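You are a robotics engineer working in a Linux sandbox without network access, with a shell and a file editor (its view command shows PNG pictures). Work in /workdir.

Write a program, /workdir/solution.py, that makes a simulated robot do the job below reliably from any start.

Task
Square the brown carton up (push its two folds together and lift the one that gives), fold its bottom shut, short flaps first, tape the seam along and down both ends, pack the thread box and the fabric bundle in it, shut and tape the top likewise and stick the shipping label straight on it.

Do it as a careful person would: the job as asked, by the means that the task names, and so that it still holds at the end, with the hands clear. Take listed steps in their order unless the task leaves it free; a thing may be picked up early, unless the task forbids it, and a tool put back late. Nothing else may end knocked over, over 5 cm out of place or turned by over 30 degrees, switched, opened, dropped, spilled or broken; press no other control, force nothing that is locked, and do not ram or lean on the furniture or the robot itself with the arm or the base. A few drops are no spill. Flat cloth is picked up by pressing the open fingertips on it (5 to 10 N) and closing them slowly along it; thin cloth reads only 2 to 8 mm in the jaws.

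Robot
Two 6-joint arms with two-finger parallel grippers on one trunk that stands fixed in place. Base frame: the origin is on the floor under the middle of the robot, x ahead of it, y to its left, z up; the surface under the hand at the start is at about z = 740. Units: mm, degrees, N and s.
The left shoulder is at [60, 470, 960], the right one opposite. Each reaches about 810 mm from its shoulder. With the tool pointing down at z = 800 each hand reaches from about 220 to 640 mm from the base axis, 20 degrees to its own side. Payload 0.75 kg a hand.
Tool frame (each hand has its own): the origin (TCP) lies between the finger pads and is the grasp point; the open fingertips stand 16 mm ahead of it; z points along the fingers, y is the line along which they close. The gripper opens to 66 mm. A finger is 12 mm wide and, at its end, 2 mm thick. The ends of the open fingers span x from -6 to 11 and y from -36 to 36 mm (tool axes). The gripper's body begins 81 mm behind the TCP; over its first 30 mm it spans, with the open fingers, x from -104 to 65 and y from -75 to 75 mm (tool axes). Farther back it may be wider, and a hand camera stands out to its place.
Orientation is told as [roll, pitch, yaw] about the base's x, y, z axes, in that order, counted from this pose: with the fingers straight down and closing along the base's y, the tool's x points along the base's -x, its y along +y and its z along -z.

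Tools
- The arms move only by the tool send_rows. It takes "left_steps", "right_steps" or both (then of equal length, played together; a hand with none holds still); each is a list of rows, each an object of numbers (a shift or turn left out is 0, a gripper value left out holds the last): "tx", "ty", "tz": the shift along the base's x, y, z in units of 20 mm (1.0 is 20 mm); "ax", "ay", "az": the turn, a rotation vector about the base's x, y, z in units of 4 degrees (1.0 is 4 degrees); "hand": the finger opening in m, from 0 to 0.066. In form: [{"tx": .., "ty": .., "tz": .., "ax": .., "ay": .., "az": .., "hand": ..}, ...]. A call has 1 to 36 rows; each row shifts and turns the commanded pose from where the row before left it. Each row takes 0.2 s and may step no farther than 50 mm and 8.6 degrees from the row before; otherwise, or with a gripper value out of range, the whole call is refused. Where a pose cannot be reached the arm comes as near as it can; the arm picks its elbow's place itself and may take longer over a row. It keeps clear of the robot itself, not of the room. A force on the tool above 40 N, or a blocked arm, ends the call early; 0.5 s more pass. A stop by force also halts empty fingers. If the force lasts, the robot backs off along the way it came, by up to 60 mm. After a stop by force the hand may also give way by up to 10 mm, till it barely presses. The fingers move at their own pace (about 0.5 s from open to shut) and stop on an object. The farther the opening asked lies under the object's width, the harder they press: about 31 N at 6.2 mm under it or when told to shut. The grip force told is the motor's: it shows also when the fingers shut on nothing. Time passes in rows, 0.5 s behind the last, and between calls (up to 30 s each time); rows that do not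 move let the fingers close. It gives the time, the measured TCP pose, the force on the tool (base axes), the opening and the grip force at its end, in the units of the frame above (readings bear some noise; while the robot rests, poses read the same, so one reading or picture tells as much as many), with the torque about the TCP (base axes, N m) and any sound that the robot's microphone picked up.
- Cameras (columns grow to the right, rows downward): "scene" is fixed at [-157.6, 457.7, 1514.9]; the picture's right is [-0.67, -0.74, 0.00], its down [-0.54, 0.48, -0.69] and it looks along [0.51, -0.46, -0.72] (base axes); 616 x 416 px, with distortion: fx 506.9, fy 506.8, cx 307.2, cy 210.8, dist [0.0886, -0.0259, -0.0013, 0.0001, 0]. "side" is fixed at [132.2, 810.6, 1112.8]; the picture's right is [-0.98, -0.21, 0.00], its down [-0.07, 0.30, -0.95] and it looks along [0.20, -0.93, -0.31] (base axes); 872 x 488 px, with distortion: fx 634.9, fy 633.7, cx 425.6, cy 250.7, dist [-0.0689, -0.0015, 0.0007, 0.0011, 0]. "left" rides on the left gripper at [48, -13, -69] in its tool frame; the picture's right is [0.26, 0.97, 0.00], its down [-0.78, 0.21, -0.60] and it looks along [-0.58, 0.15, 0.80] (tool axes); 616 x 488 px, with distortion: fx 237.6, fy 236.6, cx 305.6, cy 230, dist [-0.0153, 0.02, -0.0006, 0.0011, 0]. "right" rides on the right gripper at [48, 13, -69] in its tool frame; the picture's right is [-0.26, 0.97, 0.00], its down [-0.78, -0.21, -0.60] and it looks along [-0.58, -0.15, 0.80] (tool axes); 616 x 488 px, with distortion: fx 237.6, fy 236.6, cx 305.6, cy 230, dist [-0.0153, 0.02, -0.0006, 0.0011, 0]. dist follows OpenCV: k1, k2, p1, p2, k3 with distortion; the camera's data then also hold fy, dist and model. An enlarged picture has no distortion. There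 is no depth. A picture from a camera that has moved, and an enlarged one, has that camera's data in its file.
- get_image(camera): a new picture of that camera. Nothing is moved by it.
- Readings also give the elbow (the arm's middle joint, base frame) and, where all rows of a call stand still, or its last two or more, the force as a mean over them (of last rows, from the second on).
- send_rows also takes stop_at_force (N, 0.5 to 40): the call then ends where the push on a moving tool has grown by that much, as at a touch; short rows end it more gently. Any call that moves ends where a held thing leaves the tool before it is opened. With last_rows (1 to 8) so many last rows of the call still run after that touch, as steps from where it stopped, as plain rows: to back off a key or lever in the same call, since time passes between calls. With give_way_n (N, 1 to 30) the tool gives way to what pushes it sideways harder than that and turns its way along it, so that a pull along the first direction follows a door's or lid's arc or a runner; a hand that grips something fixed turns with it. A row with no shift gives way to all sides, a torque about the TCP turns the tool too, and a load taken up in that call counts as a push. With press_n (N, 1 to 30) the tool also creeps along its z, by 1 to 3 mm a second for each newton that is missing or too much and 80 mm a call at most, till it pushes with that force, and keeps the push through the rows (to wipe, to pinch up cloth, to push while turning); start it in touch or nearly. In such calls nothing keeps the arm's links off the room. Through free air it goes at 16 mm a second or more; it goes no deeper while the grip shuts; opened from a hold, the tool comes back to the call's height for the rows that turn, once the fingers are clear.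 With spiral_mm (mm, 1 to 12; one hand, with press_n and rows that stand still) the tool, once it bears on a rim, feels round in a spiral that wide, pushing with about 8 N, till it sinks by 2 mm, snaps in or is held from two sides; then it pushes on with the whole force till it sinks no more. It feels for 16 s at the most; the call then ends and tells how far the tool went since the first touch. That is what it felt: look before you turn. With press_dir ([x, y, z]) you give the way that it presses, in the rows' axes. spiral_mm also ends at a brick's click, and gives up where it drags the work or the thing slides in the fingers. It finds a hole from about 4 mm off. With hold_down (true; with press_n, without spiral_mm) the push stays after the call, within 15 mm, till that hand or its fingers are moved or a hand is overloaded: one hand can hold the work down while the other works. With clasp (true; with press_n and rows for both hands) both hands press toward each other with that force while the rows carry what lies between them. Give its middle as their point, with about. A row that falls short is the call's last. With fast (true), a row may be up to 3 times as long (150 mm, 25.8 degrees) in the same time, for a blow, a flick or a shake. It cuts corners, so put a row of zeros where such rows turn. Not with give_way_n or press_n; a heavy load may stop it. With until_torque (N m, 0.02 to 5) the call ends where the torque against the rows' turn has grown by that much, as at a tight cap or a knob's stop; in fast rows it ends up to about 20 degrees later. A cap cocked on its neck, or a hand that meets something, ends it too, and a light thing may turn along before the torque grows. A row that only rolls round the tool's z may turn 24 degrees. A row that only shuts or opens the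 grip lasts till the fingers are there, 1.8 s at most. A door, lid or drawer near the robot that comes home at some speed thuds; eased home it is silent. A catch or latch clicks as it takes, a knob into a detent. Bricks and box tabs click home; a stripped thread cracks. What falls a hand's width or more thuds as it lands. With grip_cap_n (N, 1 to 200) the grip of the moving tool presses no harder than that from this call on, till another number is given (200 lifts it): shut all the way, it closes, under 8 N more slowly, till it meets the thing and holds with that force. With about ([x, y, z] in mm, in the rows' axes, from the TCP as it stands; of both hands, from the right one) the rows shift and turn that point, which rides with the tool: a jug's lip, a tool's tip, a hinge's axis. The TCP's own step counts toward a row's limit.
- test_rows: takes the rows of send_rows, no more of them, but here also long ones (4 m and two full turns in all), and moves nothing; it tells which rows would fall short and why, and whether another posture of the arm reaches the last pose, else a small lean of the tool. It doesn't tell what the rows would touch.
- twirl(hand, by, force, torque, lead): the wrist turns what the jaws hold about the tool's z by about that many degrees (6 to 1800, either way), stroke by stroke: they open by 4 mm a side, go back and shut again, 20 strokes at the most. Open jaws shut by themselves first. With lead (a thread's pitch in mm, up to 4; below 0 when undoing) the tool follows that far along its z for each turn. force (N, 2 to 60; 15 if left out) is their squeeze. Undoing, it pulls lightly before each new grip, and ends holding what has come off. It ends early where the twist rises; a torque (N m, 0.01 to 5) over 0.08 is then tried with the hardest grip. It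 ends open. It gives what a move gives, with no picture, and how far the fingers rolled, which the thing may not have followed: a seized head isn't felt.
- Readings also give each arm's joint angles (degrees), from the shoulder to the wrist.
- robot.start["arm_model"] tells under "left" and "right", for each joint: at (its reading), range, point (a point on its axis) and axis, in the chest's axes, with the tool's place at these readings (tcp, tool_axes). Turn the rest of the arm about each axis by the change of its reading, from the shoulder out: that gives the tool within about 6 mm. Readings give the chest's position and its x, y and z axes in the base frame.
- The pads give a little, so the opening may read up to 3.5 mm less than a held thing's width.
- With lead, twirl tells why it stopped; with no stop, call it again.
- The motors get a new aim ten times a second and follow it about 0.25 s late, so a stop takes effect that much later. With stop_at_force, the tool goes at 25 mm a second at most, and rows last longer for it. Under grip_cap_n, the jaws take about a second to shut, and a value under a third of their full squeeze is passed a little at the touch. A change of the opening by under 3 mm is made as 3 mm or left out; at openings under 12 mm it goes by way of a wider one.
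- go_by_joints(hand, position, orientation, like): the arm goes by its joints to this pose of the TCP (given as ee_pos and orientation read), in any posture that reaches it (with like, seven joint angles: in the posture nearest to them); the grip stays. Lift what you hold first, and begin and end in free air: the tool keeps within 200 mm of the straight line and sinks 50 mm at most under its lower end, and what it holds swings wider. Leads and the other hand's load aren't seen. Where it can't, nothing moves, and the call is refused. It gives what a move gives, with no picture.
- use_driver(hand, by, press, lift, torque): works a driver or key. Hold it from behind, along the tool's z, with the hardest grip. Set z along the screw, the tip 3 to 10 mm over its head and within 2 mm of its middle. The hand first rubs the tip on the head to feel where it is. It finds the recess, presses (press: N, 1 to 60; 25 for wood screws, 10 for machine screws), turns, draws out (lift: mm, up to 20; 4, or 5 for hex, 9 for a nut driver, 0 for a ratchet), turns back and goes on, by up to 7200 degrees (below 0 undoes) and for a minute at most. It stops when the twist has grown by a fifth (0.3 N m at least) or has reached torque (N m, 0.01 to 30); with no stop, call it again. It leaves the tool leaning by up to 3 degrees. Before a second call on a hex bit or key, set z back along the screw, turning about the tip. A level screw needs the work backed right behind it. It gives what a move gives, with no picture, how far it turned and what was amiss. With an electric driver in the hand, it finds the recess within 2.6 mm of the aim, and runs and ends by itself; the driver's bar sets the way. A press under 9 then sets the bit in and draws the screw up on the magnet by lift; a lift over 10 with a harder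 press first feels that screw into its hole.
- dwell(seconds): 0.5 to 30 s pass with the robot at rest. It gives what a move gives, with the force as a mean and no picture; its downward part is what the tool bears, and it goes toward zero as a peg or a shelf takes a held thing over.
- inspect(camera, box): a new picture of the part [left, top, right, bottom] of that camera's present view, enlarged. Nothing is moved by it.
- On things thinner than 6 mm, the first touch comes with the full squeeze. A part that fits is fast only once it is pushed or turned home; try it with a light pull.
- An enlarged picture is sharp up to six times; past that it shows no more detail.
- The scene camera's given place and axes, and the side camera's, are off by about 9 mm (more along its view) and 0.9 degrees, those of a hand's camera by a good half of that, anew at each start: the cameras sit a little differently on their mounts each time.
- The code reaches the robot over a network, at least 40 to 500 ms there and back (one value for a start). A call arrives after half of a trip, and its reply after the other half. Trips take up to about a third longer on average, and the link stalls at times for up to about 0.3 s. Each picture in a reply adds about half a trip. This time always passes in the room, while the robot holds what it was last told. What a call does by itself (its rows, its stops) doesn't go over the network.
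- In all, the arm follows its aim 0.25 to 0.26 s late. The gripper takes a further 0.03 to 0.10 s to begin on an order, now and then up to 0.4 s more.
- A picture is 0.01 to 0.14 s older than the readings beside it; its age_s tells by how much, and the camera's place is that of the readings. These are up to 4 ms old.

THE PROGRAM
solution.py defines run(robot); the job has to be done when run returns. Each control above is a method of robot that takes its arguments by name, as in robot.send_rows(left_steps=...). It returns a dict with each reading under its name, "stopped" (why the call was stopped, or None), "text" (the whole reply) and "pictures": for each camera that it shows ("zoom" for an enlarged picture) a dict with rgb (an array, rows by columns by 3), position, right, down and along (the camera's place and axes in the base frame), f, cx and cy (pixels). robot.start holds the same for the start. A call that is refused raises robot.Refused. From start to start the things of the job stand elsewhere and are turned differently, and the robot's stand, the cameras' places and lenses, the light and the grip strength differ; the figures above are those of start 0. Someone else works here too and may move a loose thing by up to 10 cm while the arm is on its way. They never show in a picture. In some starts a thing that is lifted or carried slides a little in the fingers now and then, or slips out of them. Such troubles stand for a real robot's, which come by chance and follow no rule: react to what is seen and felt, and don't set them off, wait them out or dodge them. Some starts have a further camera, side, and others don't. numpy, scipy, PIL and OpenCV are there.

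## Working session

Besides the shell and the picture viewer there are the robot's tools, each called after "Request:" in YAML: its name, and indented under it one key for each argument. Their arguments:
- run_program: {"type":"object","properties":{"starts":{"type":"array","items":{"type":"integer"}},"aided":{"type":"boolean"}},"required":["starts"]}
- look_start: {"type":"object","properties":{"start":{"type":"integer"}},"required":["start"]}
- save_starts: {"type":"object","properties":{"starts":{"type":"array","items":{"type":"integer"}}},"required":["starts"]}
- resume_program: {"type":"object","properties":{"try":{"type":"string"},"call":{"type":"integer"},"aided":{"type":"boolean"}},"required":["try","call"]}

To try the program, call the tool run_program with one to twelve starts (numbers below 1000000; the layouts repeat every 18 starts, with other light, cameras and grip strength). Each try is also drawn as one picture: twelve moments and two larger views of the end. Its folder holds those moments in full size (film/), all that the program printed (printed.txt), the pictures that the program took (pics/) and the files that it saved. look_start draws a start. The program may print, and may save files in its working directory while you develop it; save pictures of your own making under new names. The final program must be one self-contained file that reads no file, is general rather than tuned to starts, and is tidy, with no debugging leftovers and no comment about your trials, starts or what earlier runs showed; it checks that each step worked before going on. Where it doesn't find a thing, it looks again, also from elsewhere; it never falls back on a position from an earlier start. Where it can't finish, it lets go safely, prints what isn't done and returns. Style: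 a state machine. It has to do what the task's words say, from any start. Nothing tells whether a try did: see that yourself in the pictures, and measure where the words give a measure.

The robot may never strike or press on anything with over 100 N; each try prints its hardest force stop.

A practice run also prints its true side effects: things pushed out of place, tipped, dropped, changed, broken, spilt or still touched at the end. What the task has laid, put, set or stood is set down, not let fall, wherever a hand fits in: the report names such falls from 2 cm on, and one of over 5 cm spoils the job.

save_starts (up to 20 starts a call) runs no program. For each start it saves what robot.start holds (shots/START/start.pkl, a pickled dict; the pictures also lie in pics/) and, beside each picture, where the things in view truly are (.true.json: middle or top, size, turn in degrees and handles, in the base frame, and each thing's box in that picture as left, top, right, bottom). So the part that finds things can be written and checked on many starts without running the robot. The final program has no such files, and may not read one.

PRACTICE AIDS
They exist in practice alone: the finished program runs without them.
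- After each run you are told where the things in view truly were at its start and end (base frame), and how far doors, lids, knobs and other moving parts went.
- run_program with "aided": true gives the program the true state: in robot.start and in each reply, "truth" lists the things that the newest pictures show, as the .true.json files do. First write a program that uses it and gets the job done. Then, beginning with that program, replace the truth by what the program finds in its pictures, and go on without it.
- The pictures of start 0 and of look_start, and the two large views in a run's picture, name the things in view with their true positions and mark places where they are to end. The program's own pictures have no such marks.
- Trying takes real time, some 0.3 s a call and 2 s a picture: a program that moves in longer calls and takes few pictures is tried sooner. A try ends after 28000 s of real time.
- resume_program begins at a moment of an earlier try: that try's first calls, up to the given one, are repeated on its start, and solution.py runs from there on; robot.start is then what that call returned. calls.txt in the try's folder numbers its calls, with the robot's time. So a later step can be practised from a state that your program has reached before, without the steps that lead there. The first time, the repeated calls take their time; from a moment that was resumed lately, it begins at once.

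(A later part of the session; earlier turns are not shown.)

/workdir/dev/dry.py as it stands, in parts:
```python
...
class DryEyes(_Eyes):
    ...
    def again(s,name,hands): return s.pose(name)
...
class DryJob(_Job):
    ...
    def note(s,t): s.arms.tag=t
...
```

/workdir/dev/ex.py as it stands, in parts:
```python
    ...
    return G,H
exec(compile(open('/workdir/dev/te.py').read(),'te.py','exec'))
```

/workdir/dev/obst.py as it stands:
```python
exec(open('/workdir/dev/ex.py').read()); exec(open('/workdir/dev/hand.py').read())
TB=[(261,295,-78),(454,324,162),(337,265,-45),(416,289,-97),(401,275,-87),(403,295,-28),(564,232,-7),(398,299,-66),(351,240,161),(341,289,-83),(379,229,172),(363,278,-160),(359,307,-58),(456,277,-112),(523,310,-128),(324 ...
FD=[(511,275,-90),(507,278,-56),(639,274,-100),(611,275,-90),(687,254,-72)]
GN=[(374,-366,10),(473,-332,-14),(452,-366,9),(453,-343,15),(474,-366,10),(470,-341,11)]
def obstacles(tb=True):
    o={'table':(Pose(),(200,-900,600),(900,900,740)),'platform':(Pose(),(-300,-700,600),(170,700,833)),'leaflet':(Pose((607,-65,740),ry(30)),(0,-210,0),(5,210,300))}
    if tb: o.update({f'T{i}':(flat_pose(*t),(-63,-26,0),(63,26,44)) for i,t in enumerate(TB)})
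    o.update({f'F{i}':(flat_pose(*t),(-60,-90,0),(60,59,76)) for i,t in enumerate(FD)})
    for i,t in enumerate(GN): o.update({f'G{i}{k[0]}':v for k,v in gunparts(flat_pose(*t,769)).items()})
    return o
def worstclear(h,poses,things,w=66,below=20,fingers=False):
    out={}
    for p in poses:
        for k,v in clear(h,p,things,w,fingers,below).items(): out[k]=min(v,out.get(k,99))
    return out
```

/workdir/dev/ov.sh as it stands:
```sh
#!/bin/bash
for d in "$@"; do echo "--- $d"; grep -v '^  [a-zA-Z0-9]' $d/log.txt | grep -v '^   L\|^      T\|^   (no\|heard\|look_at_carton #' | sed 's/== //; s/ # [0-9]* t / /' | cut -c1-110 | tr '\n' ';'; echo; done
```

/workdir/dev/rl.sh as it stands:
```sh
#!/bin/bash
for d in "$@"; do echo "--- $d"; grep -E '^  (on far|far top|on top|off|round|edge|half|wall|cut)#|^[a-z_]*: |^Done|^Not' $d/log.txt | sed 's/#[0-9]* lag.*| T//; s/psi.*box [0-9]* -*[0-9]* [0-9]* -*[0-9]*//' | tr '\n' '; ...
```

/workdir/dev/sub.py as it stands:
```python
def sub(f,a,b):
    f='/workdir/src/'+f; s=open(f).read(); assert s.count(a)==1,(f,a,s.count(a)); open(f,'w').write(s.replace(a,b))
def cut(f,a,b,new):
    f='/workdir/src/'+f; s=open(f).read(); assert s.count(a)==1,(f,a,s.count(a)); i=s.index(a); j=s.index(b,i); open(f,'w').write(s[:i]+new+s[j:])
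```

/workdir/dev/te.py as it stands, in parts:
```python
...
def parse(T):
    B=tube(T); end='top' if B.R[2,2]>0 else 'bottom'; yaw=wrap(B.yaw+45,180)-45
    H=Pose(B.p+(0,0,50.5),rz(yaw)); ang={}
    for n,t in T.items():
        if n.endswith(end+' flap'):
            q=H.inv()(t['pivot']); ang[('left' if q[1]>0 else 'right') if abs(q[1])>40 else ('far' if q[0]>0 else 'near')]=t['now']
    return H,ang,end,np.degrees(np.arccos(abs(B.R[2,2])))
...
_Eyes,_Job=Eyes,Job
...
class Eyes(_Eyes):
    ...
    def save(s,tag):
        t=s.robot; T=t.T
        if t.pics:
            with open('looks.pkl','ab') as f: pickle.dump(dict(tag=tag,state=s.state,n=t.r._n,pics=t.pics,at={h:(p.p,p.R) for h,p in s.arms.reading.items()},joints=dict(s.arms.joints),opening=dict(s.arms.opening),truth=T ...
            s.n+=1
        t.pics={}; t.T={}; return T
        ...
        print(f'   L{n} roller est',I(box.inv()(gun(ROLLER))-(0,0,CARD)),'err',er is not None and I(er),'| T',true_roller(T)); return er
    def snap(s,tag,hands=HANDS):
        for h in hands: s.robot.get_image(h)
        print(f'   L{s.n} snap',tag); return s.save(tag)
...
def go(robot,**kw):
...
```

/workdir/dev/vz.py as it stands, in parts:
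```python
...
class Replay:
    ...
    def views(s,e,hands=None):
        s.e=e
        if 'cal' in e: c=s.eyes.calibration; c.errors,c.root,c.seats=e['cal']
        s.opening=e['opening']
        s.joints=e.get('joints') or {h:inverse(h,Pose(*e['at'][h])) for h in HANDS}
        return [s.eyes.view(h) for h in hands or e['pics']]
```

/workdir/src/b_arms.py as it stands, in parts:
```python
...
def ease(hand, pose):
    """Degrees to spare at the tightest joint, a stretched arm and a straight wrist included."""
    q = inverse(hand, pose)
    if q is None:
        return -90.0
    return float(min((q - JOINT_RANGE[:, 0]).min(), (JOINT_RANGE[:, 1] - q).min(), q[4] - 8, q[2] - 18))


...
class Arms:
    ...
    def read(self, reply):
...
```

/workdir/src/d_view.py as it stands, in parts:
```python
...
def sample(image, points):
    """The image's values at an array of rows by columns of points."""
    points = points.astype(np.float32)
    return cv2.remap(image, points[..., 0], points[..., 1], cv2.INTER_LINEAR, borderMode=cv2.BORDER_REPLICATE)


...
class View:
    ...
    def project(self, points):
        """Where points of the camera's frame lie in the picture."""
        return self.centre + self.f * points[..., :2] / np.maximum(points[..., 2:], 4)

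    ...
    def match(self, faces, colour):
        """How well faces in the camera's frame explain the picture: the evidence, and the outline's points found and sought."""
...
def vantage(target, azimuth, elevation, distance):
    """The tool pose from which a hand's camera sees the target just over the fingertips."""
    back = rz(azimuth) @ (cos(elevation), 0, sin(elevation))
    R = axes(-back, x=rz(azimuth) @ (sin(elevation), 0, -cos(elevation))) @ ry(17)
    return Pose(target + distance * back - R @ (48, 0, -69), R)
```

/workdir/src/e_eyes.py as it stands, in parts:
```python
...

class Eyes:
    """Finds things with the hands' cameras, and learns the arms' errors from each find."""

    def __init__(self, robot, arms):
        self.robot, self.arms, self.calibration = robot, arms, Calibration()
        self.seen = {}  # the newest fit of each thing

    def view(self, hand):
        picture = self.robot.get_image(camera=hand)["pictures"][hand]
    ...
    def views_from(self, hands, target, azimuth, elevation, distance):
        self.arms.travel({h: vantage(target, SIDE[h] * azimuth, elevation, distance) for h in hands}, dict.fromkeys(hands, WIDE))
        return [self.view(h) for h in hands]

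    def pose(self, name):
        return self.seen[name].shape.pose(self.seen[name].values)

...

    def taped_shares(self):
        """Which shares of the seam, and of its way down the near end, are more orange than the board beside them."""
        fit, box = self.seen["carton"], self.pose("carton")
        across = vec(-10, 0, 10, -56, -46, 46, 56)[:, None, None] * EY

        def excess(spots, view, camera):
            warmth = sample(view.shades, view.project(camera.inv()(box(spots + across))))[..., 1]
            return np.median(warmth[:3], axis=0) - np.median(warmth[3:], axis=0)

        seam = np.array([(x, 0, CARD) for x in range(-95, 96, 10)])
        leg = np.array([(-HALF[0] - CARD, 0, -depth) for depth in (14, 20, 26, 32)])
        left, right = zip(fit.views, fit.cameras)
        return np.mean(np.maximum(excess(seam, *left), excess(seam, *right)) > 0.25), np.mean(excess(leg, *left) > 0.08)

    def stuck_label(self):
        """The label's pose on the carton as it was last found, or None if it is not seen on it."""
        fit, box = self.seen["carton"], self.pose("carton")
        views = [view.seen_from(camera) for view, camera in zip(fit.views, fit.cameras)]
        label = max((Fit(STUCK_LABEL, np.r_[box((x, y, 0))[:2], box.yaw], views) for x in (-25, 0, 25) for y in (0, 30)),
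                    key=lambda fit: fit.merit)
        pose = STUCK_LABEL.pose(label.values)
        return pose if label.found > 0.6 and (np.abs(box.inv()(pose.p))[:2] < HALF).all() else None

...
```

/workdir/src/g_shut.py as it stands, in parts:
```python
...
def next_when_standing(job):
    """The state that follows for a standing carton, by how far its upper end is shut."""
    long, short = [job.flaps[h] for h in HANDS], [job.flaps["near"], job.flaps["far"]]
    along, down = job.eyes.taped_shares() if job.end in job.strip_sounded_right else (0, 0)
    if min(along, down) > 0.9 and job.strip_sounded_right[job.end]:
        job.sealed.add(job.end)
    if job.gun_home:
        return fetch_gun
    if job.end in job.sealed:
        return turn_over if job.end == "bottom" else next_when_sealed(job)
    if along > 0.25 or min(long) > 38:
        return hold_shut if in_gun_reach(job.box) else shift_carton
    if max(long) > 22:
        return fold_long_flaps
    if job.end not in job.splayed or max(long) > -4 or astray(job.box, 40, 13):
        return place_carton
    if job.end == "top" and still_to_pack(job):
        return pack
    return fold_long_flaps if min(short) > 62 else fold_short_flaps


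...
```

```bash
cd /workdir; python3 - <<'E'
exec(open('/workdir/dev/sub.py').read())
cut('e_eyes.py','    def taped_shares(self):','    def stuck_label(self):','''    def seam_taped(self):
        """Which share of the seam shows tape on the carton as it was last found."""
        fit, seam = self.seen["carton"], [(x, 0, CARD) for x in range(-95, 96, 10)]
        return np.mean(np.max([tape_tint(fit, index, seam) for index in range(len(fit.views))], axis=0) > 0.25)

    def ends_taped(self):
        """Whether tape runs down both ends. The left camera has seen the near one; the right one goes to see the far one."""
        near, box = self.seen["carton"], self.pose("carton")
        target = box((HALF[0] - 20, 0, -30))
        azimuth = next((a for a in (50, 60, 70) if ease("right", vantage(target, box.yaw - a, 40, 260)) > 15), 80)
        far = Fit(near.shape, near.values, self.views_from(["right"], target, azimuth - box.yaw, 40, 260))
        tints = [tape_tint(fit, 0, [(end * (HALF[0] + CARD), 0, -depth) for depth in (14, 20, 26)]) for fit, end in ((near, -1), (far, 1))]
        self.tints = tints, far.found
        return tints[0].min() > 0.08

''')
sub('e_eyes.py','''class Eyes:''','''def tape_tint(fit, index, spots):
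    """How much more orange than the board beside them these spots of a standing carton are in one of a fit's views."""
    across = vec(-10, 0, 10, -56, -46, 46, 56)[:, None, None] * EY
    view, seen_from = fit.views[index], fit.cameras[index].inv() @ fit.shape.pose(fit.values)
    warmth = sample(view.shades, view.project(seen_from(spots + across)))[..., 1]
    return np.median(warmth[:3], axis=0) - np.median(warmth[3:], axis=0)


class Eyes:''')
sub('g_shut.py','''    along, down = job.eyes.taped_shares() if job.end in job.strip_sounded_right else (0, 0)
    if min(along, down) > 0.9 and job.strip_sounded_right[job.end]:
        job.sealed.add(job.end)
    if job.gun_home:
        return fetch_gun
''','''    if job.gun_home:
        return fetch_gun
    along = job.eyes.seam_taped() if job.end in job.strip_sounded_right else 0
    if job.end not in job.sealed and along > 0.9 and job.strip_sounded_right[job.end] and job.eyes.ends_taped():
        job.sealed.add(job.end)
''')
s=open('dev/te.py').read()
s=s.replace("    def snap(s,tag,hands=HANDS):","""    def ends_taped(s):
        r=_Eyes.ends_taped(s); n=s.n; s.save('far'); print(f'   L{n} ends',r,'tints',I(100*s.tints[0][0]),'/',I(100*s.tints[0][1]),'f%.2f'%s.tints[1]); return r
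    def snap(s,tag,hands=HANDS):""")
open('dev/te.py','w').write(s)
E
grep -n "taped_shares" -r dev src | head; sed -n 1,60p dev/t4.py
```

```text
dev/dry.py:31:    def taped_shares(s): return 1,1
exec(open('/workdir/dev/dry.py').read())
j=DryJob(); Q=len(sys.argv)>1; holds_gun=lambda job: True
j.put('tape gun',452,-366,9); j.put('thread box',401,275,-87); j.put('fabric bundle',568,-511,-1); j.put('label',611,275,0)
def step(key,*v,skip='',n=1):
    j.put(key,*v); s=dry(j,look_at_carton,quiet=True) if 0 else look_at_carton(j)
    for _ in range(n): s=dry(j,s,skip=skip,quiet=Q)
step('lying',445,40,-20,2); step('lying',430,22,0,2); step('lying',430,12,0,22); step('lying',430,-60,0,88)
step('bottom',385,0,-90,88,0,0,-5,-5)
for end,x,y in(('bottom',396,-50),('top',418,-42)):
    if end=='top': step('tipped',452,-28,-3,0,0,0,0); step('top',402,-30,-4,90,0,0,0,0); step(end,x,y,-23,88,-22,-32,-5,-5,skip='TF');step(end,x,y,-23,88,-22,-32,-5,-5,skip='TF')
    step(end,x,y,-23,88,-22,-32,-5,-5); step(end,x,y,-23,88,-22,-32,76,76); step(end,x-80,y+50,-10,88,53,53,80,80); step(end,x+70,y+50,-3,88,53,53,80,80); step(end,x,y,-23,88,53,53,80,80);  j.put(end,x,y,-23,90,90,90,90,90)
    dry(j,hand_over,quiet=Q); dry(j,take_gun,skip='G',quiet=Q); dry(j,line_up_gun,quiet=Q); dry(j,tape_far_half,quiet=Q); dry(j,tape_near_half,quiet=Q); dry(j,leave_seam,quiet=Q); dry(j,return_gun,skip='G',quiet=Q)
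    step(end,x,y,-23,90,90,90,90,90,skip='F',n=1+3*(end=="top"))
WORLD['stuck']=label_place(j.box); step('top',x,y,-23,90,90,90,90,90); print(look_at_carton(j),j.undone())
```

```bash
cd /workdir; sed -i 's/    def taped_shares(s): return 1,1/    def seam_taped(s): return 1\n    def ends_taped(s): return True/' dev/dry.py; python3 dev/t4.py q 2>&1 | tail -8
cat > dev/build.py <<'E'
"""src/*.py -> one file without the dev notes"""
import glob,re,sys,ast
HEAD=open('/workdir/dev/head.txt').read()
parts=[]
for f in sorted(glob.glob('/workdir/src/*.py')):
    L=[l for l in open(f).read().rstrip('\n').split('\n') if not re.match(r'\s*(job|self)\.note\(|\s*self\.rgb = rgb|\s*self\.tints = ',l)]
    parts.append('\n'.join(L))
src=HEAD+'\n\n\n'.join(parts)+'\n'
ast.parse(src); assert 'note(' not in src
open(sys.argv[1] if len(sys.argv)>1 else '/workdir/solution.py','w').write(src)
print(len(src.split('\n')),'lines; longest',max(map(len,src.split('\n'))))
E
cat > dev/head.txt <<'E'
"""Squares a flat carton up, tapes its bottom, packs it, tapes its top and labels it.

A state machine: every state is a function that does one step and returns the next state. After each step,
look_at_carton sees how far the job has got and picks the step that follows, so one that failed is done again.
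Things are found by fitting their faces to the hand cameras' pictures, which also calibrates the soft arms.
Units are mm, degrees and N.
"""

E
python3 dev/build.py /tmp/built.py
cat > solution.py <<'E'
exec(open('/workdir/dev/ex.py').read())
def run(robot): go(robot,limit=4,seconds=1700,shots=('wiped',))
E
```

```text
    self.arms.travel(places(), dict.fromkeys(hands, WIDE))
    ~~~~~~~~~~~~~~~~^^^^^^^^^^^^^^^^^^^^^^^^^^^^^^^^^^^^^^
  File "/workdir/src/b_arms.py", line 288, in travel
    paths = {h: self.route(h, goal, margin) for h, goal in goals.items()}
                ~~~~~~~~~~^^^^^^^^^^^^^^^^^
  File "/workdir/src/b_arms.py", line 282, in route
    raise Trouble("the %s hand cannot get there" % hand)
Trouble: the right hand cannot get there
1982 lines; longest 149
```

Request:
run_program:
  starts: [29,30,31,33,34,36]
  aided: true

```text
start 29: the program ran to its end; ended at 933 s after 471 calls; force stops 1, the hardest at 40 N; side effects: none; picture: runs/088_start29/film.png
truly, at the start (base frame, mm): thread box middle [363.0, 278.0, 762.0], turned -160.0 degrees; brown carton inside top [473.0, 73.0, 818.0], turned -173.0 degrees; fabric bundle middle [465.0, -490.0, 759.0], turned 2.0 degrees; shipping label middle [485.0, 275.0, 815.0], turned -90.0 degrees; brown carton back top flap middle [340.0, -77.0, 751.0], turned to 0.0 degrees (shut 90.0, open 0.0); brown carton right top flap middle [309.0, -77.0, 744.0], turned to -0.0 degrees (shut 90.0, open 0.0); brown carton back bottom flap middle [319.0, 99.0, 751.0], turned to 0.0 degrees (shut 90.0, open 0.0); brown carton back wall middle [329.0, 11.0, 751.0], turned to 178.0 degrees (shut 90.0, open 0.0); label feeder middle [511.0, 275.0, 777.0], turned -90.0 degrees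; brown carton front bottom flap middle [468.0, 117.0, 742.0], turned to 0.0 degrees (shut 90.0, open 0.0); brown carton right wall middle [299.0, 8.0, 744.0], turned to 2.0 degrees (shut 90.0, open 0.0); brown carton left bottom flap middle [498.0, 117.0, 748.0], turned to 0.0 degrees (shut 90.0, open 0.0); brown carton front top flap middle [489.0, -59.0, 742.0], turned to 0.0 degrees (shut 90.0, open 0.0); brown carton left top flap middle [518.0, -52.0, 748.0], turned to 0.0 degrees (shut 90.0, open 0.0); brown carton left wall middle [508.0, 32.0, 748.0], turned to 2.0 degrees (shut 90.0, open 0.0); red tape gun middle [374.0, -366.0, 769.0], turned 10.0 degrees
truly, at the end (base frame, mm): brown carton middle [407.0, -115.0, 792.0], turned 166.0 degrees; thread box middle [407.0, -84.0, 769.0], turned 167.0 degrees; brown carton inside top [426.0, -41.0, 748.0], turned 166.0 degrees; fabric bundle middle [429.0, -1.0, 766.0], turned -15.0 degrees; shipping label middle [439.0, -15.0, 845.0], turned -104.0 degrees; brown carton right top flap middle [361.0, -25.0, 839.0], turned to 90.0 degrees (shut 90.0, open 0.0); brown carton front top flap middle [416.0, -78.0, 843.0], turned to 90.2 degrees (shut 90.0, open 0.0); brown carton back top flap middle [440.0, -4.0, 843.0], turned to 90.3 degrees (shut 90.0, open 0.0); brown carton right wall middle [324.0, -15.0, 792.0], turned to 91.7 degrees (shut 90.0, open 0.0); brown carton left top flap middle [495.0, -57.0, 839.0], turned to 90.0 degrees (shut 90.0, open 0.0); brown carton back wall middle [449.0, 33.0, 792.0], turned to 88.3 degrees (shut 90.0, open 0.0); brown carton left wall middle [531.0, -68.0, 792.0], turned to 91.7 degrees (shut 90.0, open 0.0); brown carton back bottom flap middle [440.0, -4.0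, 742.0], turned to 90.0 degrees (shut 90.0, open 0.0); brown carton left bottom flap middle [495.0, -57.0, 745.0], turned to 89.7 degrees (shut 90.0, open 0.0); red tape gun middle [367.0, -378.0, 769.0], turned 1.0 degrees
truly, parts that move: brown carton back top flap turns from 90 (shut) to 0 (open) degrees: 0 at the start, -48.5 to 90.3 on the way, 90.3 at the end; brown carton right top flap turns from 90 (shut) to 0 (open) degrees: -0 at the start, -0 to 115.9 on the way, 90 at the end; brown carton back bottom flap turns from 90 (shut) to 0 (open) degrees: 0 at the start, -49.7 to 90.3 on the way, 90 at the end; brown carton back wall turns from 90 (shut) to 0 (open) degrees: 178 at the start, 45 to 178 on the way, 88.3 at the end; brown carton front bottom flap turns from 90 (shut) to 0 (open) degrees: 0 at the start, -70.9 to 90.3 on the way, 90 at the end; brown carton right wall turns from 90 (shut) to 0 (open) degrees: 2 at the start, 2 to 135 on the way, 91.7 at the end; brown carton left bottom flap turns from 90 (shut) to 0 (open) degrees: 0 at the start, -16.8 to 127.7 on the way, 89.7 at the end; brown carton front top flap turns from 90 (shut) to 0 (open) degrees: 0 at the start, -70.8 to 90.3 on the way, 90.2 at the end

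start 30: the program ran to its end; ended at 1191 s after 553 calls; force stops 0; side effects: none; picture: runs/088_start30/film.png
truly, at the start (base frame, mm): brown carton middle [411.0, 19.0, 742.0], turned -87.0 degrees; thread box middle [359.0, 307.0, 762.0], turned -58.0 degrees; brown carton inside top [366.0, 17.0, 818.0], turned -87.0 degrees; fabric bundle middle [584.0, -406.0, 759.0], turned -94.0 degrees; shipping label middle [485.0, 275.0, 815.0], turned -90.0 degrees; brown carton back bottom flap middle [329.0, -135.0, 751.0], turned to 0.0 degrees (shut 90.0, open 0.0); brown carton back wall middle [418.0, -130.0, 751.0], turned to 178.0 degrees (shut 90.0, open 0.0); brown carton left bottom flap middle [325.0, 45.0, 748.0], turned to 0.0 degrees (shut 90.0, open 0.0); brown carton left wall middle [409.0, 49.0, 748.0], turned to 2.0 degrees (shut 90.0, open 0.0); brown carton front bottom flap middle [322.0, 15.0, 742.0], turned to 0.0 degrees (shut 90.0, open 0.0); brown carton back top flap middle [507.0, -126.0, 751.0], turned to 0.0 degrees (shut 90.0, open 0.0); label feeder middle [511.0, 275.0, 777.0], turned -90.0 degrees; brown carton left top flap middle [494.0, 53.0, 748.0], turned to 0.0 degrees (shut 90.0, open 0.0); brown carton front top flap middle [500.0, 23.0, 742.0], turned to 0.0 degrees (shut 90.0, open 0.0); red tape gun middle [374.0, -366.0, 769.0], turned 10.0 degrees; leaflet middle [704.0, -65.0, 873.0], turned -90.0 degrees
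truly, at the end (base frame, mm): brown carton middle [397.0, -120.0, 792.0], turned 159.0 degrees; thread box middle [405.0, -89.0, 769.0], turned -19.0 degrees; brown carton inside top [425.0, -48.0, 748.0], turned 159.0 degrees; fabric bundle middle [436.0, -8.0, 766.0], turned 160.0 degrees; shipping label middle [443.0, -25.0, 845.0], turned -112.0 degrees; brown carton front top flap middle [411.0, -84.0, 843.0], turned to 90.2 degrees (shut 90.0, open 0.0); brown carton right top flap middle [363.0, -26.0, 839.0], turned to 90.0 degrees (shut 90.0, open 0.0); brown carton back top flap middle [443.0, -14.0, 843.0], turned to 90.3 degrees (shut 90.0, open 0.0); brown carton right wall middle [328.0, -10.0, 792.0], turned to 91.7 degrees (shut 90.0, open 0.0); brown carton left top flap middle [492.0, -73.0, 839.0], turned to 90.0 degrees (shut 90.0, open 0.0); brown carton back wall middle [457.0, 22.0, 792.0], turned to 88.3 degrees (shut 90.0, open 0.0); brown carton front bottom flap middle [411.0, -84.0, 742.0], turned to 90.0 degrees (shut 90.0, open 0.0); brown carton left wall middle [527.0, -88.0, 792.0], turned to 91.7 degrees (shut 90.0, open 0.0); brown carton back bottom flap middle [443.0, -14.0, 742.0], turned to 90.0 degrees (shut 90.0, open 0.0); brown carton left bottom flap middle [492.0, -73.0, 745.0], turned to 89.7 degrees (shut 90.0, open 0.0)
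truly, parts that move: brown carton back bottom flap turns from 90 (shut) to 0 (open) degrees: 0 at the start, -48.6 to 90.3 on the way, 90 at the end; brown carton back wall turns from 90 (shut) to 0 (open) degrees: 178 at the start, 45 to 178 on the way, 88.3 at the end; brown carton left bottom flap turns from 90 (shut) to 0 (open) degrees: 0 at the start, -16.9 to 133.9 on the way, 89.7 at the end; brown carton left wall turns from 90 (shut) to 0 (open) degrees: 2 at the start, 2 to 135 on the way, 91.7 at the end; brown carton front bottom flap turns from 90 (shut) to 0 (open) degrees: 0 at the start, -71.1 to 90.3 on the way, 90 at the end; brown carton back top flap turns from 90 (shut) to 0 (open) degrees: 0 at the start, -47.9 to 90.3 on the way, 90.3 at the end; brown carton left top flap turns from 90 (shut) to 0 (open) degrees: 0 at the start, 0 to 119.2 on the way, 90 at the end; brown carton front top flap turns from 90 (shut) to 0 (open) degrees: 0 at the start, -70.7 to 90.3 on the way, 90.2 at the end

start 31: the program ran to its end; ended at 934 s after 480 calls; force stops 1, the hardest at 40 N; side effects: none; picture: runs/088_start31/film.png
truly, at the start (base frame, mm): brown carton middle [445.0, 40.0, 742.0], turned -90.0 degrees; thread box middle [456.0, 277.0, 762.0], turned -112.0 degrees; brown carton inside top [400.0, 40.0, 818.0], turned -90.0 degrees; fabric bundle middle [491.0, -500.0, 759.0], turned -10.0 degrees; shipping label middle [684.0, 237.0, 815.0], turned -88.0 degrees; brown carton left wall middle [445.0, 70.0, 748.0], turned to 2.0 degrees (shut 90.0, open 0.0); brown carton left bottom flap middle [360.0, 70.0, 748.0], turned to 0.0 degrees (shut 90.0, open 0.0); brown carton left top flap middle [530.0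, 70.0, 748.0], turned to 0.0 degrees (shut 90.0, open 0.0); brown carton back bottom flap middle [355.0, -110.0, 751.0], turned to 0.0 degrees (shut 90.0, open 0.0); brown carton front bottom flap middle [356.0, 40.0, 742.0], turned to 0.0 degrees (shut 90.0, open 0.0); brown carton right bottom flap middle [359.0, -140.0, 744.0], turned to -0.0 degrees (shut 90.0, open 0.0); brown carton back wall middle [444.0, -110.0, 751.0], turned to 178.0 degrees (shut 90.0, open 0.0); brown carton front top flap middle [534.0, 39.0, 742.0], turned to 0.0 degrees (shut 90.0, open 0.0); label feeder middle [710.0, 238.0, 777.0], turned -88.0 degrees; brown carton back top flap middle [533.0, -111.0, 751.0], turned to 0.0 degrees (shut 90.0, open 0.0); red tape gun middle [486.0, -335.0, 769.0], turned 11.0 degrees
truly, at the end (base frame, mm): brown carton middle [413.0, -114.0, 792.0], turned 164.0 degrees; thread box middle [419.0, -84.0, 769.0], turned -15.0 degrees; brown carton inside top [435.0, -41.0, 748.0], turned 164.0 degrees; fabric bundle middle [443.0, 0.0, 766.0], turned -17.0 degrees; shipping label middle [448.0, -16.0, 845.0], turned -106.0 degrees; brown carton right top flap middle [371.0, -23.0, 839.0], turned to 90.0 degrees (shut 90.0, open 0.0); brown carton front top flap middle [424.0, -78.0, 843.0], turned to 90.1 degrees (shut 90.0, open 0.0); brown carton back top flap middle [450.0, -5.0, 843.0], turned to 90.3 degrees (shut 90.0, open 0.0); brown carton right wall middle [334.0, -11.0, 792.0], turned to 91.7 degrees (shut 90.0, open 0.0); brown carton left top flap middle [503.0, -59.0, 839.0], turned to 90.0 degrees (shut 90.0, open 0.0); brown carton back wall middle [461.0, 32.0, 792.0], turned to 88.3 degrees (shut 90.0, open 0.0); brown carton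 right bottom flap middle [371.0, -23.0, 745.0], turned to 89.7 degrees (shut 90.0, open 0.0); brown carton front bottom flap middle [424.0, -78.0, 742.0], turned to 90.0 degrees (shut 90.0, open 0.0); brown carton left wall middle [539.0, -71.0, 792.0], turned to 91.7 degrees (shut 90.0, open 0.0); brown carton back bottom flap middle [450.0, -5.0, 742.0], turned to 90.0 degrees (shut 90.0, open 0.0); brown carton left bottom flap middle [503.0, -59.0, 745.0], turned to 89.7 degrees (shut 90.0, open 0.0)
truly, parts that move: brown carton left wall turns from 90 (shut) to 0 (open) degrees: 2 at the start, 2 to 135 on the way, 91.7 at the end; brown carton left bottom flap turns from 90 (shut) to 0 (open) degrees: 0 at the start, -18 to 132.3 on the way, 89.7 at the end; brown carton left top flap turns from 90 (shut) to 0 (open) degrees: 0 at the start, 0 to 121.4 on the way, 90 at the end; brown carton back bottom flap turns from 90 (shut) to 0 (open) degrees: 0 at the start, -48.9 to 90.3 on the way, 90 at the end; brown carton front bottom flap turns from 90 (shut) to 0 (open) degrees: 0 at the start, -71 to 90.3 on the way, 90 at the end; brown carton right bottom flap turns from 90 (shut) to 0 (open) degrees: -0 at the start, -17.6 to 137.6 on the way, 89.7 at the end; brown carton back wall turns from 90 (shut) to 0 (open) degrees: 178 at the start, 45 to 178 on the way, 88.3 at the end; brown carton front top flap turns from 90 (shut) to 0 (open) degrees: 0 at the start, -71 to 90.3 on the way, 90.1 at the end

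start 33: the program ran to its end; ended at 1034 s after 492 calls; force stops 2, the hardest at 46 N; side effects: none; picture: runs/088_start33/film.png
truly, at the start (base frame, mm): brown carton middle [432.0, 51.0, 742.0], turned -117.0 degrees; thread box middle [324.0, 261.0, 762.0], turned -130.0 degrees; brown carton inside top [392.0, 71.0, 818.0], turned -117.0 degrees; fabric bundle middle [543.0, -447.0, 759.0], turned 0.0 degrees; shipping label middle [607.0, 291.0, 815.0], turned -71.0 degrees; brown carton back wall middle [364.0, -83.0, 751.0], turned to 178.0 degrees (shut 90.0, open 0.0); brown carton back bottom flap middle [285.0, -44.0, 751.0], turned to 0.0 degrees (shut 90.0, open 0.0); brown carton right wall middle [351.0, -110.0, 744.0], turned to 2.0 degrees (shut 90.0, open 0.0); brown carton right bottom flap middle [275.0, -72.0, 744.0], turned to -0.0 degrees (shut 90.0, open 0.0); brown carton back top flap middle [444.0, -123.0, 751.0], turned to 0.0 degrees (shut 90.0, open 0.0); brown carton right top flap middle [427.0, -148.0, 744.0], turned to -0.0 degrees (shut 90.0, open 0.0); brown carton front bottom flap middle [352.0, 91.0, 742.0], turned to 0.0 degrees (shut 90.0, open 0.0); brown carton left wall middle [445.0, 78.0, 748.0], turned to 2.0 degrees (shut 90.0, open 0.0); brown carton left bottom flap middle [369.0, 116.0, 748.0], turned to 0.0 degrees (shut 90.0, open 0.0); brown carton front top flap middle [511.0, 11.0, 742.0], turned to 0.0 degrees (shut 90.0, open 0.0); brown carton left top flap middle [521.0, 40.0, 748.0], turned to 0.0 degrees (shut 90.0, open 0.0)
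truly, at the end (base frame, mm): brown carton middle [410.0, -121.0, 792.0], turned 163.0 degrees; thread box middle [414.0, -90.0, 769.0], turned 164.0 degrees; brown carton inside top [432.0, -47.0, 748.0], turned 163.0 degrees; fabric bundle middle [440.0, -3.0, 766.0], turned -17.0 degrees; shipping label middle [450.0, -22.0, 845.0], turned -107.0 degrees; brown carton right top flap middle [368.0, -29.0, 839.0], turned to 90.0 degrees (shut 90.0, open 0.0); brown carton front top flap middle [421.0, -84.0, 843.0], turned to 90.2 degrees (shut 90.0, open 0.0); brown carton back top flap middle [448.0, -12.0, 843.0], turned to 90.3 degrees (shut 90.0, open 0.0); brown carton right wall middle [332.0, -16.0, 792.0], turned to 91.7 degrees (shut 90.0, open 0.0); brown carton left top flap middle [501.0, -67.0, 839.0], turned to 90.0 degrees (shut 90.0, open 0.0); brown carton back wall middle [459.0, 25.0, 792.0], turned to 88.3 degrees (shut 90.0, open 0.0); brown carton right bottom flap middle [368.0, -29.0, 745.0], turned to 89.7 degrees (shut 90.0, open 0.0); brown carton left wall middle [537.0, -79.0, 792.0], turned to 91.7 degrees (shut 90.0, open 0.0); brown carton back bottom flap middle [448.0, -12.0, 742.0], turned to 90.0 degrees (shut 90.0, open 0.0)
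truly, parts that move: brown carton back wall turns from 90 (shut) to 0 (open) degrees: 178 at the start, 45 to 178 on the way, 88.3 at the end; brown carton back bottom flap turns from 90 (shut) to 0 (open) degrees: 0 at the start, -49.5 to 90.3 on the way, 90 at the end; brown carton right wall turns from 90 (shut) to 0 (open) degrees: 2 at the start, 2 to 135 on the way, 91.7 at the end; brown carton right bottom flap turns from 90 (shut) to 0 (open) degrees: -0 at the start, -17.6 to 135 on the way, 89.7 at the end; brown carton back top flap turns from 90 (shut) to 0 (open) degrees: 0 at the start, -49 to 90.3 on the way, 90.3 at the end; brown carton right top flap turns from 90 (shut) to 0 (open) degrees: -0 at the start, -0 to 118.9 on the way, 90 at the end; brown carton front bottom flap turns from 90 (shut) to 0 (open) degrees: 0 at the start, -71 to 90.3 on the way, 90 at the end; brown carton left wall turns from 90 (shut) to 0 (open) degrees: 2 at the start, 2 to 135 on the way, 91.7 at the end

start 34: the program ran to its end; ended at 849 s after 450 calls; force stops 0; side effects: none; picture: runs/088_start34/film.png
truly, at the start (base frame, mm): brown carton middle [395.0, 10.0, 742.0], turned -90.0 degrees; thread box middle [334.0, 281.0, 762.0], turned -111.0 degrees; brown carton inside top [350.0, 10.0, 818.0], turned -90.0 degrees; fabric bundle middle [534.0, -509.0, 759.0], turned 7.0 degrees; shipping label middle [535.0, 275.0, 815.0], turned -90.0 degrees; brown carton back bottom flap middle [306.0, -140.0, 751.0], turned to 0.0 degrees (shut 90.0, open 0.0); brown carton back wall middle [395.0, -140.0, 751.0], turned to 178.0 degrees (shut 90.0, open 0.0); brown carton left wall middle [395.0, 40.0, 748.0], turned to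 2.0 degrees (shut 90.0, open 0.0); brown carton left bottom flap middle [310.0, 40.0, 748.0], turned to 0.0 degrees (shut 90.0, open 0.0); label feeder middle [561.0, 275.0, 777.0], turned -90.0 degrees; brown carton left top flap middle [480.0, 40.0, 748.0], turned to 0.0 degrees (shut 90.0, open 0.0); brown carton back top flap middle [484.0, -140.0, 751.0], turned to 0.0 degrees (shut 90.0, open 0.0); brown carton front bottom flap middle [306.0, 10.0, 742.0], turned to 0.0 degrees (shut 90.0, open 0.0); brown carton front top flap middle [484.0, 10.0, 742.0], turned to 0.0 degrees (shut 90.0, open 0.0); red tape gun middle [424.0, -366.0, 769.0], turned 10.0 degrees
truly, at the end (base frame, mm): brown carton middle [424.0, -113.0, 792.0], turned 170.0 degrees; thread box middle [431.0, -82.0, 769.0], turned -8.0 degrees; brown carton inside top [438.0, -37.0, 748.0], turned 170.0 degrees; fabric bundle middle [444.0, 5.0, 766.0], turned -11.0 degrees; shipping label middle [461.0, -15.0, 845.0], turned -101.0 degrees; brown carton right top flap middle [372.0, -27.0, 839.0], turned to 90.0 degrees (shut 90.0, open 0.0); brown carton front top flap middle [431.0, -75.0, 843.0], turned to 90.2 degrees (shut 90.0, open 0.0); brown carton back top flap middle [449.0, 0.0, 843.0], turned to 90.3 degrees (shut 90.0, open 0.0); brown carton right wall middle [335.0, -19.0, 792.0], turned to 91.7 degrees (shut 90.0, open 0.0); brown carton left top flap middle [508.0, -48.0, 839.0], turned to 90.0 degrees (shut 90.0, open 0.0); brown carton back wall middle [456.0, 38.0, 792.0], turned to 88.3 degrees (shut 90.0, open 0.0); brown carton front bottom flap middle [431.0, -75.0, 742.0], turned to 90.0 degrees (shut 90.0, open 0.0); brown carton back bottom flap middle [449.0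, 0.0, 742.0], turned to 90.0 degrees (shut 90.0, open 0.0); brown carton left wall middle [545.0, -56.0, 792.0], turned to 91.7 degrees (shut 90.0, open 0.0)
truly, parts that move: brown carton back bottom flap turns from 90 (shut) to 0 (open) degrees: 0 at the start, -48.8 to 90.3 on the way, 90 at the end; brown carton back wall turns from 90 (shut) to 0 (open) degrees: 178 at the start, 45 to 178 on the way, 88.3 at the end; brown carton left wall turns from 90 (shut) to 0 (open) degrees: 2 at the start, 2 to 135 on the way, 91.7 at the end; brown carton left bottom flap turns from 90 (shut) to 0 (open) degrees: 0 at the start, -15.9 to 133.6 on the way, 89.7 at the end; brown carton left top flap turns from 90 (shut) to 0 (open) degrees: 0 at the start, 0 to 121 on the way, 90 at the end; brown carton back top flap turns from 90 (shut) to 0 (open) degrees: 0 at the start, -49.2 to 90.3 on the way, 90.3 at the end; brown carton front bottom flap turns from 90 (shut) to 0 (open) degrees: 0 at the start, -71.6 to 90.3 on the way, 90 at the end; brown carton front top flap turns from 90 (shut) to 0 (open) degrees: 0 at the start, -71 to 90.3 on the way, 90.2 at the end

start 36: the program ran to its end; ended at 1300 s after 554 calls; force stops 0; side effects: none; picture: runs/088_start36/film.png
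truly, at the start (base frame, mm): brown carton middle [345.0, 10.0, 742.0], turned -90.0 degrees; thread box middle [261.0, 295.0, 762.0], turned -78.0 degrees; brown carton inside top [300.0, 10.0, 818.0], turned -90.0 degrees; fabric bundle middle [465.0, -490.0, 759.0], turned 2.0 degrees; shipping label middle [485.0, 275.0, 815.0], turned -90.0 degrees; brown carton back wall middle [345.0, -140.0, 751.0], turned to 178.0 degrees (shut 90.0, open 0.0); brown carton back bottom flap middle [256.0, -140.0, 751.0], turned to 0.0 degrees (shut 90.0, open 0.0); label feeder middle [511.0, 275.0, 777.0], turned -90.0 degrees; brown carton back top flap middle [434.0, -140.0, 751.0], turned to 0.0 degrees (shut 90.0, open 0.0); brown carton left wall middle [345.0, 40.0, 748.0], turned to 2.0 degrees (shut 90.0, open 0.0); brown carton left top flap middle [430.0, 40.0, 748.0], turned to 0.0 degrees (shut 90.0, open 0.0); brown carton left bottom flap middle [260.0, 40.0, 748.0], turned to 0.0 degrees (shut 90.0, open 0.0); brown carton front bottom flap middle [256.0, 10.0, 742.0], turned to 0.0 degrees (shut 90.0, open 0.0); brown carton front top flap middle [434.0, 10.0, 742.0], turned to 0.0 degrees (shut 90.0, open 0.0); red tape gun middle [374.0, -366.0, 769.0], turned 10.0 degrees; leaflet middle [704.0, -65.0, 873.0], turned -90.0 degrees
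truly, at the end (base frame, mm): brown carton middle [417.0, -109.0, 792.0], turned 167.0 degrees; thread box middle [421.0, -77.0, 769.0], turned -12.0 degrees; brown carton inside top [434.0, -34.0, 748.0], turned 167.0 degrees; fabric bundle middle [444.0, 8.0, 766.0], turned -13.0 degrees; shipping label middle [449.0, -10.0, 845.0], turned -104.0 degrees; brown carton right top flap middle [370.0, -20.0, 839.0], turned to 90.0 degrees (shut 90.0, open 0.0); brown carton front top flap middle [426.0, -72.0, 843.0], turned to 90.2 degrees (shut 90.0, open 0.0); brown carton back top flap middle [448.0, 2.0, 843.0], turned to 90.3 degrees (shut 90.0, open 0.0); brown carton right wall middle [333.0, -10.0, 792.0], turned to 91.7 degrees (shut 90.0, open 0.0); brown carton left top flap middle [504.0, -49.0, 839.0], turned to 90.0 degrees (shut 90.0, open 0.0); brown carton back wall middle [456.0, 40.0, 792.0], turned to 88.3 degrees (shut 90.0, open 0.0); brown carton right bottom flap middle [370.0, -20.0, 745.0], turned to 89.7 degrees (shut 90.0, open 0.0); brown carton front bottom flap middle [426.0, -72.0, 742.0], turned to 90.0 degrees (shut 90.0, open 0.0); brown carton left wall middle [541.0, -59.0, 792.0], turned to 91.7 degrees (shut 90.0, open 0.0); brown carton back bottom flap middle [448.0, 2.0, 742.0], turned to 90.0 degrees (shut 90.0, open 0.0)
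truly, parts that move: brown carton back wall turns from 90 (shut) to 0 (open) degrees: 178 at the start, 45 to 178 on the way, 88.3 at the end; brown carton back bottom flap turns from 90 (shut) to 0 (open) degrees: 0 at the start, -48.2 to 90.3 on the way, 90 at the end; brown carton back top flap turns from 90 (shut) to 0 (open) degrees: 0 at the start, -46.3 to 90.3 on the way, 90.3 at the end; brown carton left wall turns from 90 (shut) to 0 (open) degrees: 2 at the start, 2 to 135 on the way, 91.7 at the end; brown carton left top flap turns from 90 (shut) to 0 (open) degrees: 0 at the start, -0.1 to 119.6 on the way, 90 at the end; brown carton left bottom flap turns from 90 (shut) to 0 (open) degrees: 0 at the start, -15.7 to 134.3 on the way, 89.7 at the end; brown carton front bottom flap turns from 90 (shut) to 0 (open) degrees: 0 at the start, -71.4 to 90.3 on the way, 90 at the end; brown carton front top flap turns from 90 (shut) to 0 (open) degrees: 0 at the start, -70.1 to 90.3 on the way, 90.2 at the end
```

```bash
cd /workdir; dev/ov.sh runs/088_*; dev/rl.sh runs/088_*; grep -h "ends\|  label \[" runs/088_*/log.txt | cut -c1-70
```

```text
--- runs/088_start29
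place_flat 10;snap_open 33;square_up 72;  !! 56 ['stopped in row 15 (left hand): the force on the tool passed its limit at 40 N (the reading'];square_up: the walls do not rise;start_over 90;square_up 99;stand_tube 142;place_carton 167;fold_short_flaps 201;fold_long_flaps 237;hand_over 288;take_gun 294;line_up_gun 319;tape_far_half 332;tape_near_half 359;leave_seam 394;return_gun 400;turn_over 433;stand_on_bottom 462;place_carton 492;pack 524;pack 568;fold_short_flaps 611;fold_long_flaps 642;hand_over 690;take_gun 698;line_up_gun 723;tape_far_half 737;tape_near_half 761;leave_seam 795;return_gun 801;take_label 835;lift_label 853;carry_label 855;lay_label 864;wipe_label 889;Done.;RETURNED;
--- runs/088_start30
place_flat 10;snap_open 32;place_flat 77;snap_open 100;place_flat 140;snap_open 162;place_flat 207;snap_open 228;square_up 269;stand_tube 317;place_carton 346;fold_short_flaps 385;fold_long_flaps 419;hand_over 474;take_gun 481;line_up_gun 510;tape_far_half 525;tape_near_half 556;leave_seam 594;return_gun 601;turn_over 638;stand_on_bottom 670;place_carton 704;pack 737;pack 783;fold_short_flaps 837;fold_long_flaps 868;hand_over 921;take_gun 931;line_up_gun 959;tape_far_half 974;tape_near_half 1004;leave_seam 1042;return_gun 1049;take_label 1085;lift_label 1106;carry_label 1109;lay_label 1120;wipe_label 1148;Done.;RETURNED;
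--- runs/088_start31
place_flat 10;snap_open 30;  !! 23 ['stopped in row 2 (right hand): the force on the tool passed its limit at 40 N (the reading'];place_flat 68;snap_open 88;square_up 124;stand_tube 164;place_carton 191;fold_short_flaps 224;fold_long_flaps 256;hand_over 306;take_gun 313;line_up_gun 340;tape_far_half 353;tape_near_half 378;leave_seam 412;return_gun 418;turn_over 448;stand_on_bottom 476;place_carton 504;pack 534;pack 578;fold_short_flaps 622;fold_long_flaps 649;hand_over 696;take_gun 703;line_up_gun 728;tape_far_half 742;tape_near_half 766;leave_seam 800;return_gun 806;take_label 837;lift_label 855;carry_label 857;lay_label 867;wipe_label 891;Done.;RETURNED;
--- runs/088_start33
place_flat 14;snap_open 37;  !! 24 ['stopped in row 3 (right hand): the force on the tool passed its limit at 46 N (the reading'];  !! 30 ['stopped in row 2 (right hand): the force on the tool passed its limit at 41 N (the reading'];snap_open: did not feel the folds;start_over 62;snap_open 72;square_up 116;stand_tube 162;place_carton 191;fold_short_flaps 230;fold_long_flaps 265;hand_over 320;take_gun 328;line_up_gun 358;tape_far_half 376;tape_near_half 410;leave_seam 447;return_gun 454;turn_over 488;stand_on_bottom 518;place_carton 549;pack 582;pack 628;fold_short_flaps 680;fold_long_flaps 716;hand_over 767;take_gun 776;line_up_gun 804;tape_far_half 824;tape_near_half 854;leave_seam 891;return_gun 898;take_label 932;lift_label 952;carry_label 954;lay_label 964;wipe_label 990;Done.;RETURNED;
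--- runs/088_start34
place_flat 9;snap_open 27;square_up 61;stand_tube 103;place_carton 131;fold_short_flaps 165;fold_long_flaps 196;hand_over 242;take_gun 248;line_up_gun 270;tape_far_half 285;tape_near_half 310;leave_seam 344;return_gun 350;turn_over 381;stand_on_bottom 409;place_carton 436;pack 464;pack 508;fold_short_flaps 553;fold_long_flaps 581;hand_over 626;take_gun 632;line_up_gun 655;tape_far_half 668;tape_near_half 692;leave_seam 720;return_gun 728;take_label 758;lift_label 775;carry_label 778;lay_label 786;wipe_label 810;Done.;RETURNED;
--- runs/088_start36
place_flat 14;snap_open 35;snap_open 86;place_flat 135;snap_open 160;place_flat 211;snap_open 239;square_up 283;stand_tube 338;place_carton 371;fold_short_flaps 420;fold_long_flaps 460;  !! 230 ["left hand ourow 1 (row 1: the arm can't take that pose from this posture; short by 0.0 mm an"];hand_over 518;take_gun 527;line_up_gun 558;tape_far_half 576;tape_near_half 610;leave_seam 653;return_gun 660;turn_over 697;stand_on_bottom 730;place_carton 766;pack 808;pack 868;fold_short_flaps 920;fold_long_flaps 954;hand_over 1011;take_gun 1018;line_up_gun 1047;tape_far_half 1064;tape_near_half 1098;leave_seam 1139;return_gun 1147;take_label 1187;lift_label 1214;carry_label 1216;lay_label 1226;wipe_label 1252;Done.;RETURNED;
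--- runs/088_start29
square_up: the walls do not rise; on far 121 -6 -45 rip; far top 123 -2 -10 rip rip rip; on top 97 -4 10 rip; off -87 -2 11 rip rip rip rip; round -121 2 -11 ; edge -121 -1 -19 rip; half -120 0 -30 rip rip; wall -120 3 -48 rip; cut -159 13 -84 rip; on far 122 -2 -46 rip; far top 121 -1 -10 rip rip rip; on top 96 1 10 rip; off -97 2 10 rip rip rip rip; round -120 4 -12 ; edge -122 5 -22 rip; half -121 4 -31 rip; wall -122 3 -50 rip; cut -155 6 -88 rip snap rip;Done.;
--- runs/088_start30
 on far 122 -5 -42 rip; far top 119 -1 3 rip rip rip rip; on top 90 -1 10 rip rip; off -92 1 10 rip rip rip rip; round -121 5 -10 ; edge -121 10 -23 rip; half -121 12 -33 rip; wall -121 12 -48 rip; cut -157 17 -83 rip; on far 121 -4 -49 rip; far top 119 0 -13 rip rip rip; on top 97 3 10 rip; off -90 0 10 rip rip rip; round -122 1 -13 rip; edge -122 10 -23 rip; half -122 7 -33 rip; wall -122 8 -50 rip; cut -162 15 -85 rip snap rip;Done.;
--- runs/088_start31
 on far 121 -5 -44 rip; far top 122 1 -9 rip rip rip; on top 92 0 10 rip; off -93 -2 10 rip rip rip rip; round -121 -1 -9 ; edge -121 0 -18 rip; half -122 0 -32 rip rip; wall -121 4 -48 rip; cut -157 5 -81 rip; on far 120 0 -42 rip; far top 120 1 -8 rip rip; on top 95 1 10 rip; off -97 -1 10 rip rip rip rip; round -121 7 -16 ; edge -121 9 -24 rip; half -123 10 -38 rip; wall -120 12 -49 rip; cut -160 20 -83 rip snap rip;Done.;
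--- runs/088_start33
snap_open: did not feel the folds; on far 122 0 -40 rip; far top 117 4 2 rip rip; on top 95 -2 10 rip rip; off -88 -2 11 rip rip rip rip; round -121 0 -14 ; edge -120 2 -22 rip; half -122 2 -35 rip; wall -120 4 -50 rip; cut -160 7 -84 rip; on far 121 -4 -42 rip; far top 121 1 -8 rip rip rip; on top 91 -1 10 rip; off -99 -3 10 rip rip rip rip; round -122 3 -17 ; edge -122 5 -25 rip; half -121 6 -34 rip; wall -121 5 -52 rip; cut -162 14 -87 rip snap rip;Done.;
--- runs/088_start34
 on far 122 -2 -45 rip; far top 122 -5 -8 rip rip; on top 94 -6 10 rip; off -91 -2 11 rip rip rip rip; round -119 -1 -11 ; edge -121 5 -25 rip; half -121 4 -35 rip; wall -121 6 -49 rip; cut -159 11 -82 rip; on far 122 1 -40 rip; far top 122 1 -8 rip rip; on top 89 2 10 rip; off -98 1 10 rip rip rip rip; round -121 1 -12 ; edge -121 7 -25 rip; half -121 3 -34 rip; wall -121 1 -54 rip snap rip; cut -121 1 -54 rip snap rip;Done.;
--- runs/088_start36
 on far 120 -6 -45 rip; far top 120 0 -9 rip rip rip; on top 94 -1 10 rip; off -97 -1 10 rip rip rip rip; round -122 0 -11 ; edge -120 5 -23 rip; half -121 5 -35 rip; wall -122 8 -50 rip; cut -160 13 -82 rip; on far 120 -6 -45 rip; far top 120 -4 -10 rip rip rip; on top 95 0 10 rip; off -96 -1 11 rip rip rip rip; round -121 2 -19 ; edge -122 11 -31 rip; half -121 3 -41 rip; wall -122 4 -60 rip snap rip; cut -122 4 -60 rip snap rip;Done.;
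   L28 ends True tints 73 70 72 / 13 10 8 f0.76
   L58 ends True tints 54 54 53 / 13 11 11 f0.90
  label [ 2.5 27.8  0.5]#459 | l tip 280 102 1116 lead 0 0 0 F 0 0 -6 
  label [ 2.6 27.8  0.5]#471 | l tip 280 102 1116 lead 0 0 0 F -5 11 -
   L39 ends True tints 23 21 20 / 16 14 11 f0.87
   L69 ends True tints 38 38 37 / 19 19 17 f0.94
  label [ 2.1 26.7 -0.3]#543 | l tip 280 100 1114 lead 0 2 2 F 1 -3 -5
  label [ 2.5 26.  -0.3]#553 | l tip 280 101 1116 lead 0 1 1 F -4 11 -
   L30 ends True tints 70 70 71 / -5 -7 -7 f0.81
   L62 ends True tints 43 43 43 / 2 2 1 f0.83
  label [ 2.4 26.2  0.8]#468 | l tip 280 103 1116 lead 0 -1 0 F 0 0 -8
  label [ 2.4 26.1  0.7]#480 | l tip 281 104 1115 lead 0 -2 1 F -6 12 
   L31 ends True tints 46 42 42 / 2 2 0 f0.86
   L63 ends True tints 29 28 26 / 14 9 11 f0.93
  label [ 4.3 28.   0.9]#481 | l tip 279 101 1116 lead 1 1 0 F 0 -1 -6
  label [ 3.3 28.6  1.4]#492 | l tip 280 101 1116 lead 0 1 1 F -4 10 -
   L26 ends True tints 53 49 46 / 4 4 1 f0.90
   L58 ends True tints 34 35 34 / 15 14 12 f0.92
  label [13.1 24.2 -0.8]#440 | l tip 280 101 1117 lead 0 1 -1 F 0 0 -7
  label [12.5 24.5 -0.3]#450 | l tip 281 102 1116 lead -1 0 1 F -5 12 
   L37 ends True tints 32 25 24 / 13 11 9 f0.85
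   L68 ends True tints 36 35 35 / 12 13 9 f0.86
  label [ 2.5 25.5 -0.5]#543 | l tip 281 102 1118 lead -1 0 -2 F 0 -1 
  label [ 2.9 25.9 -0.3]#554 | l tip 280 101 1114 lead 0 0 2 F -4 10 -
```

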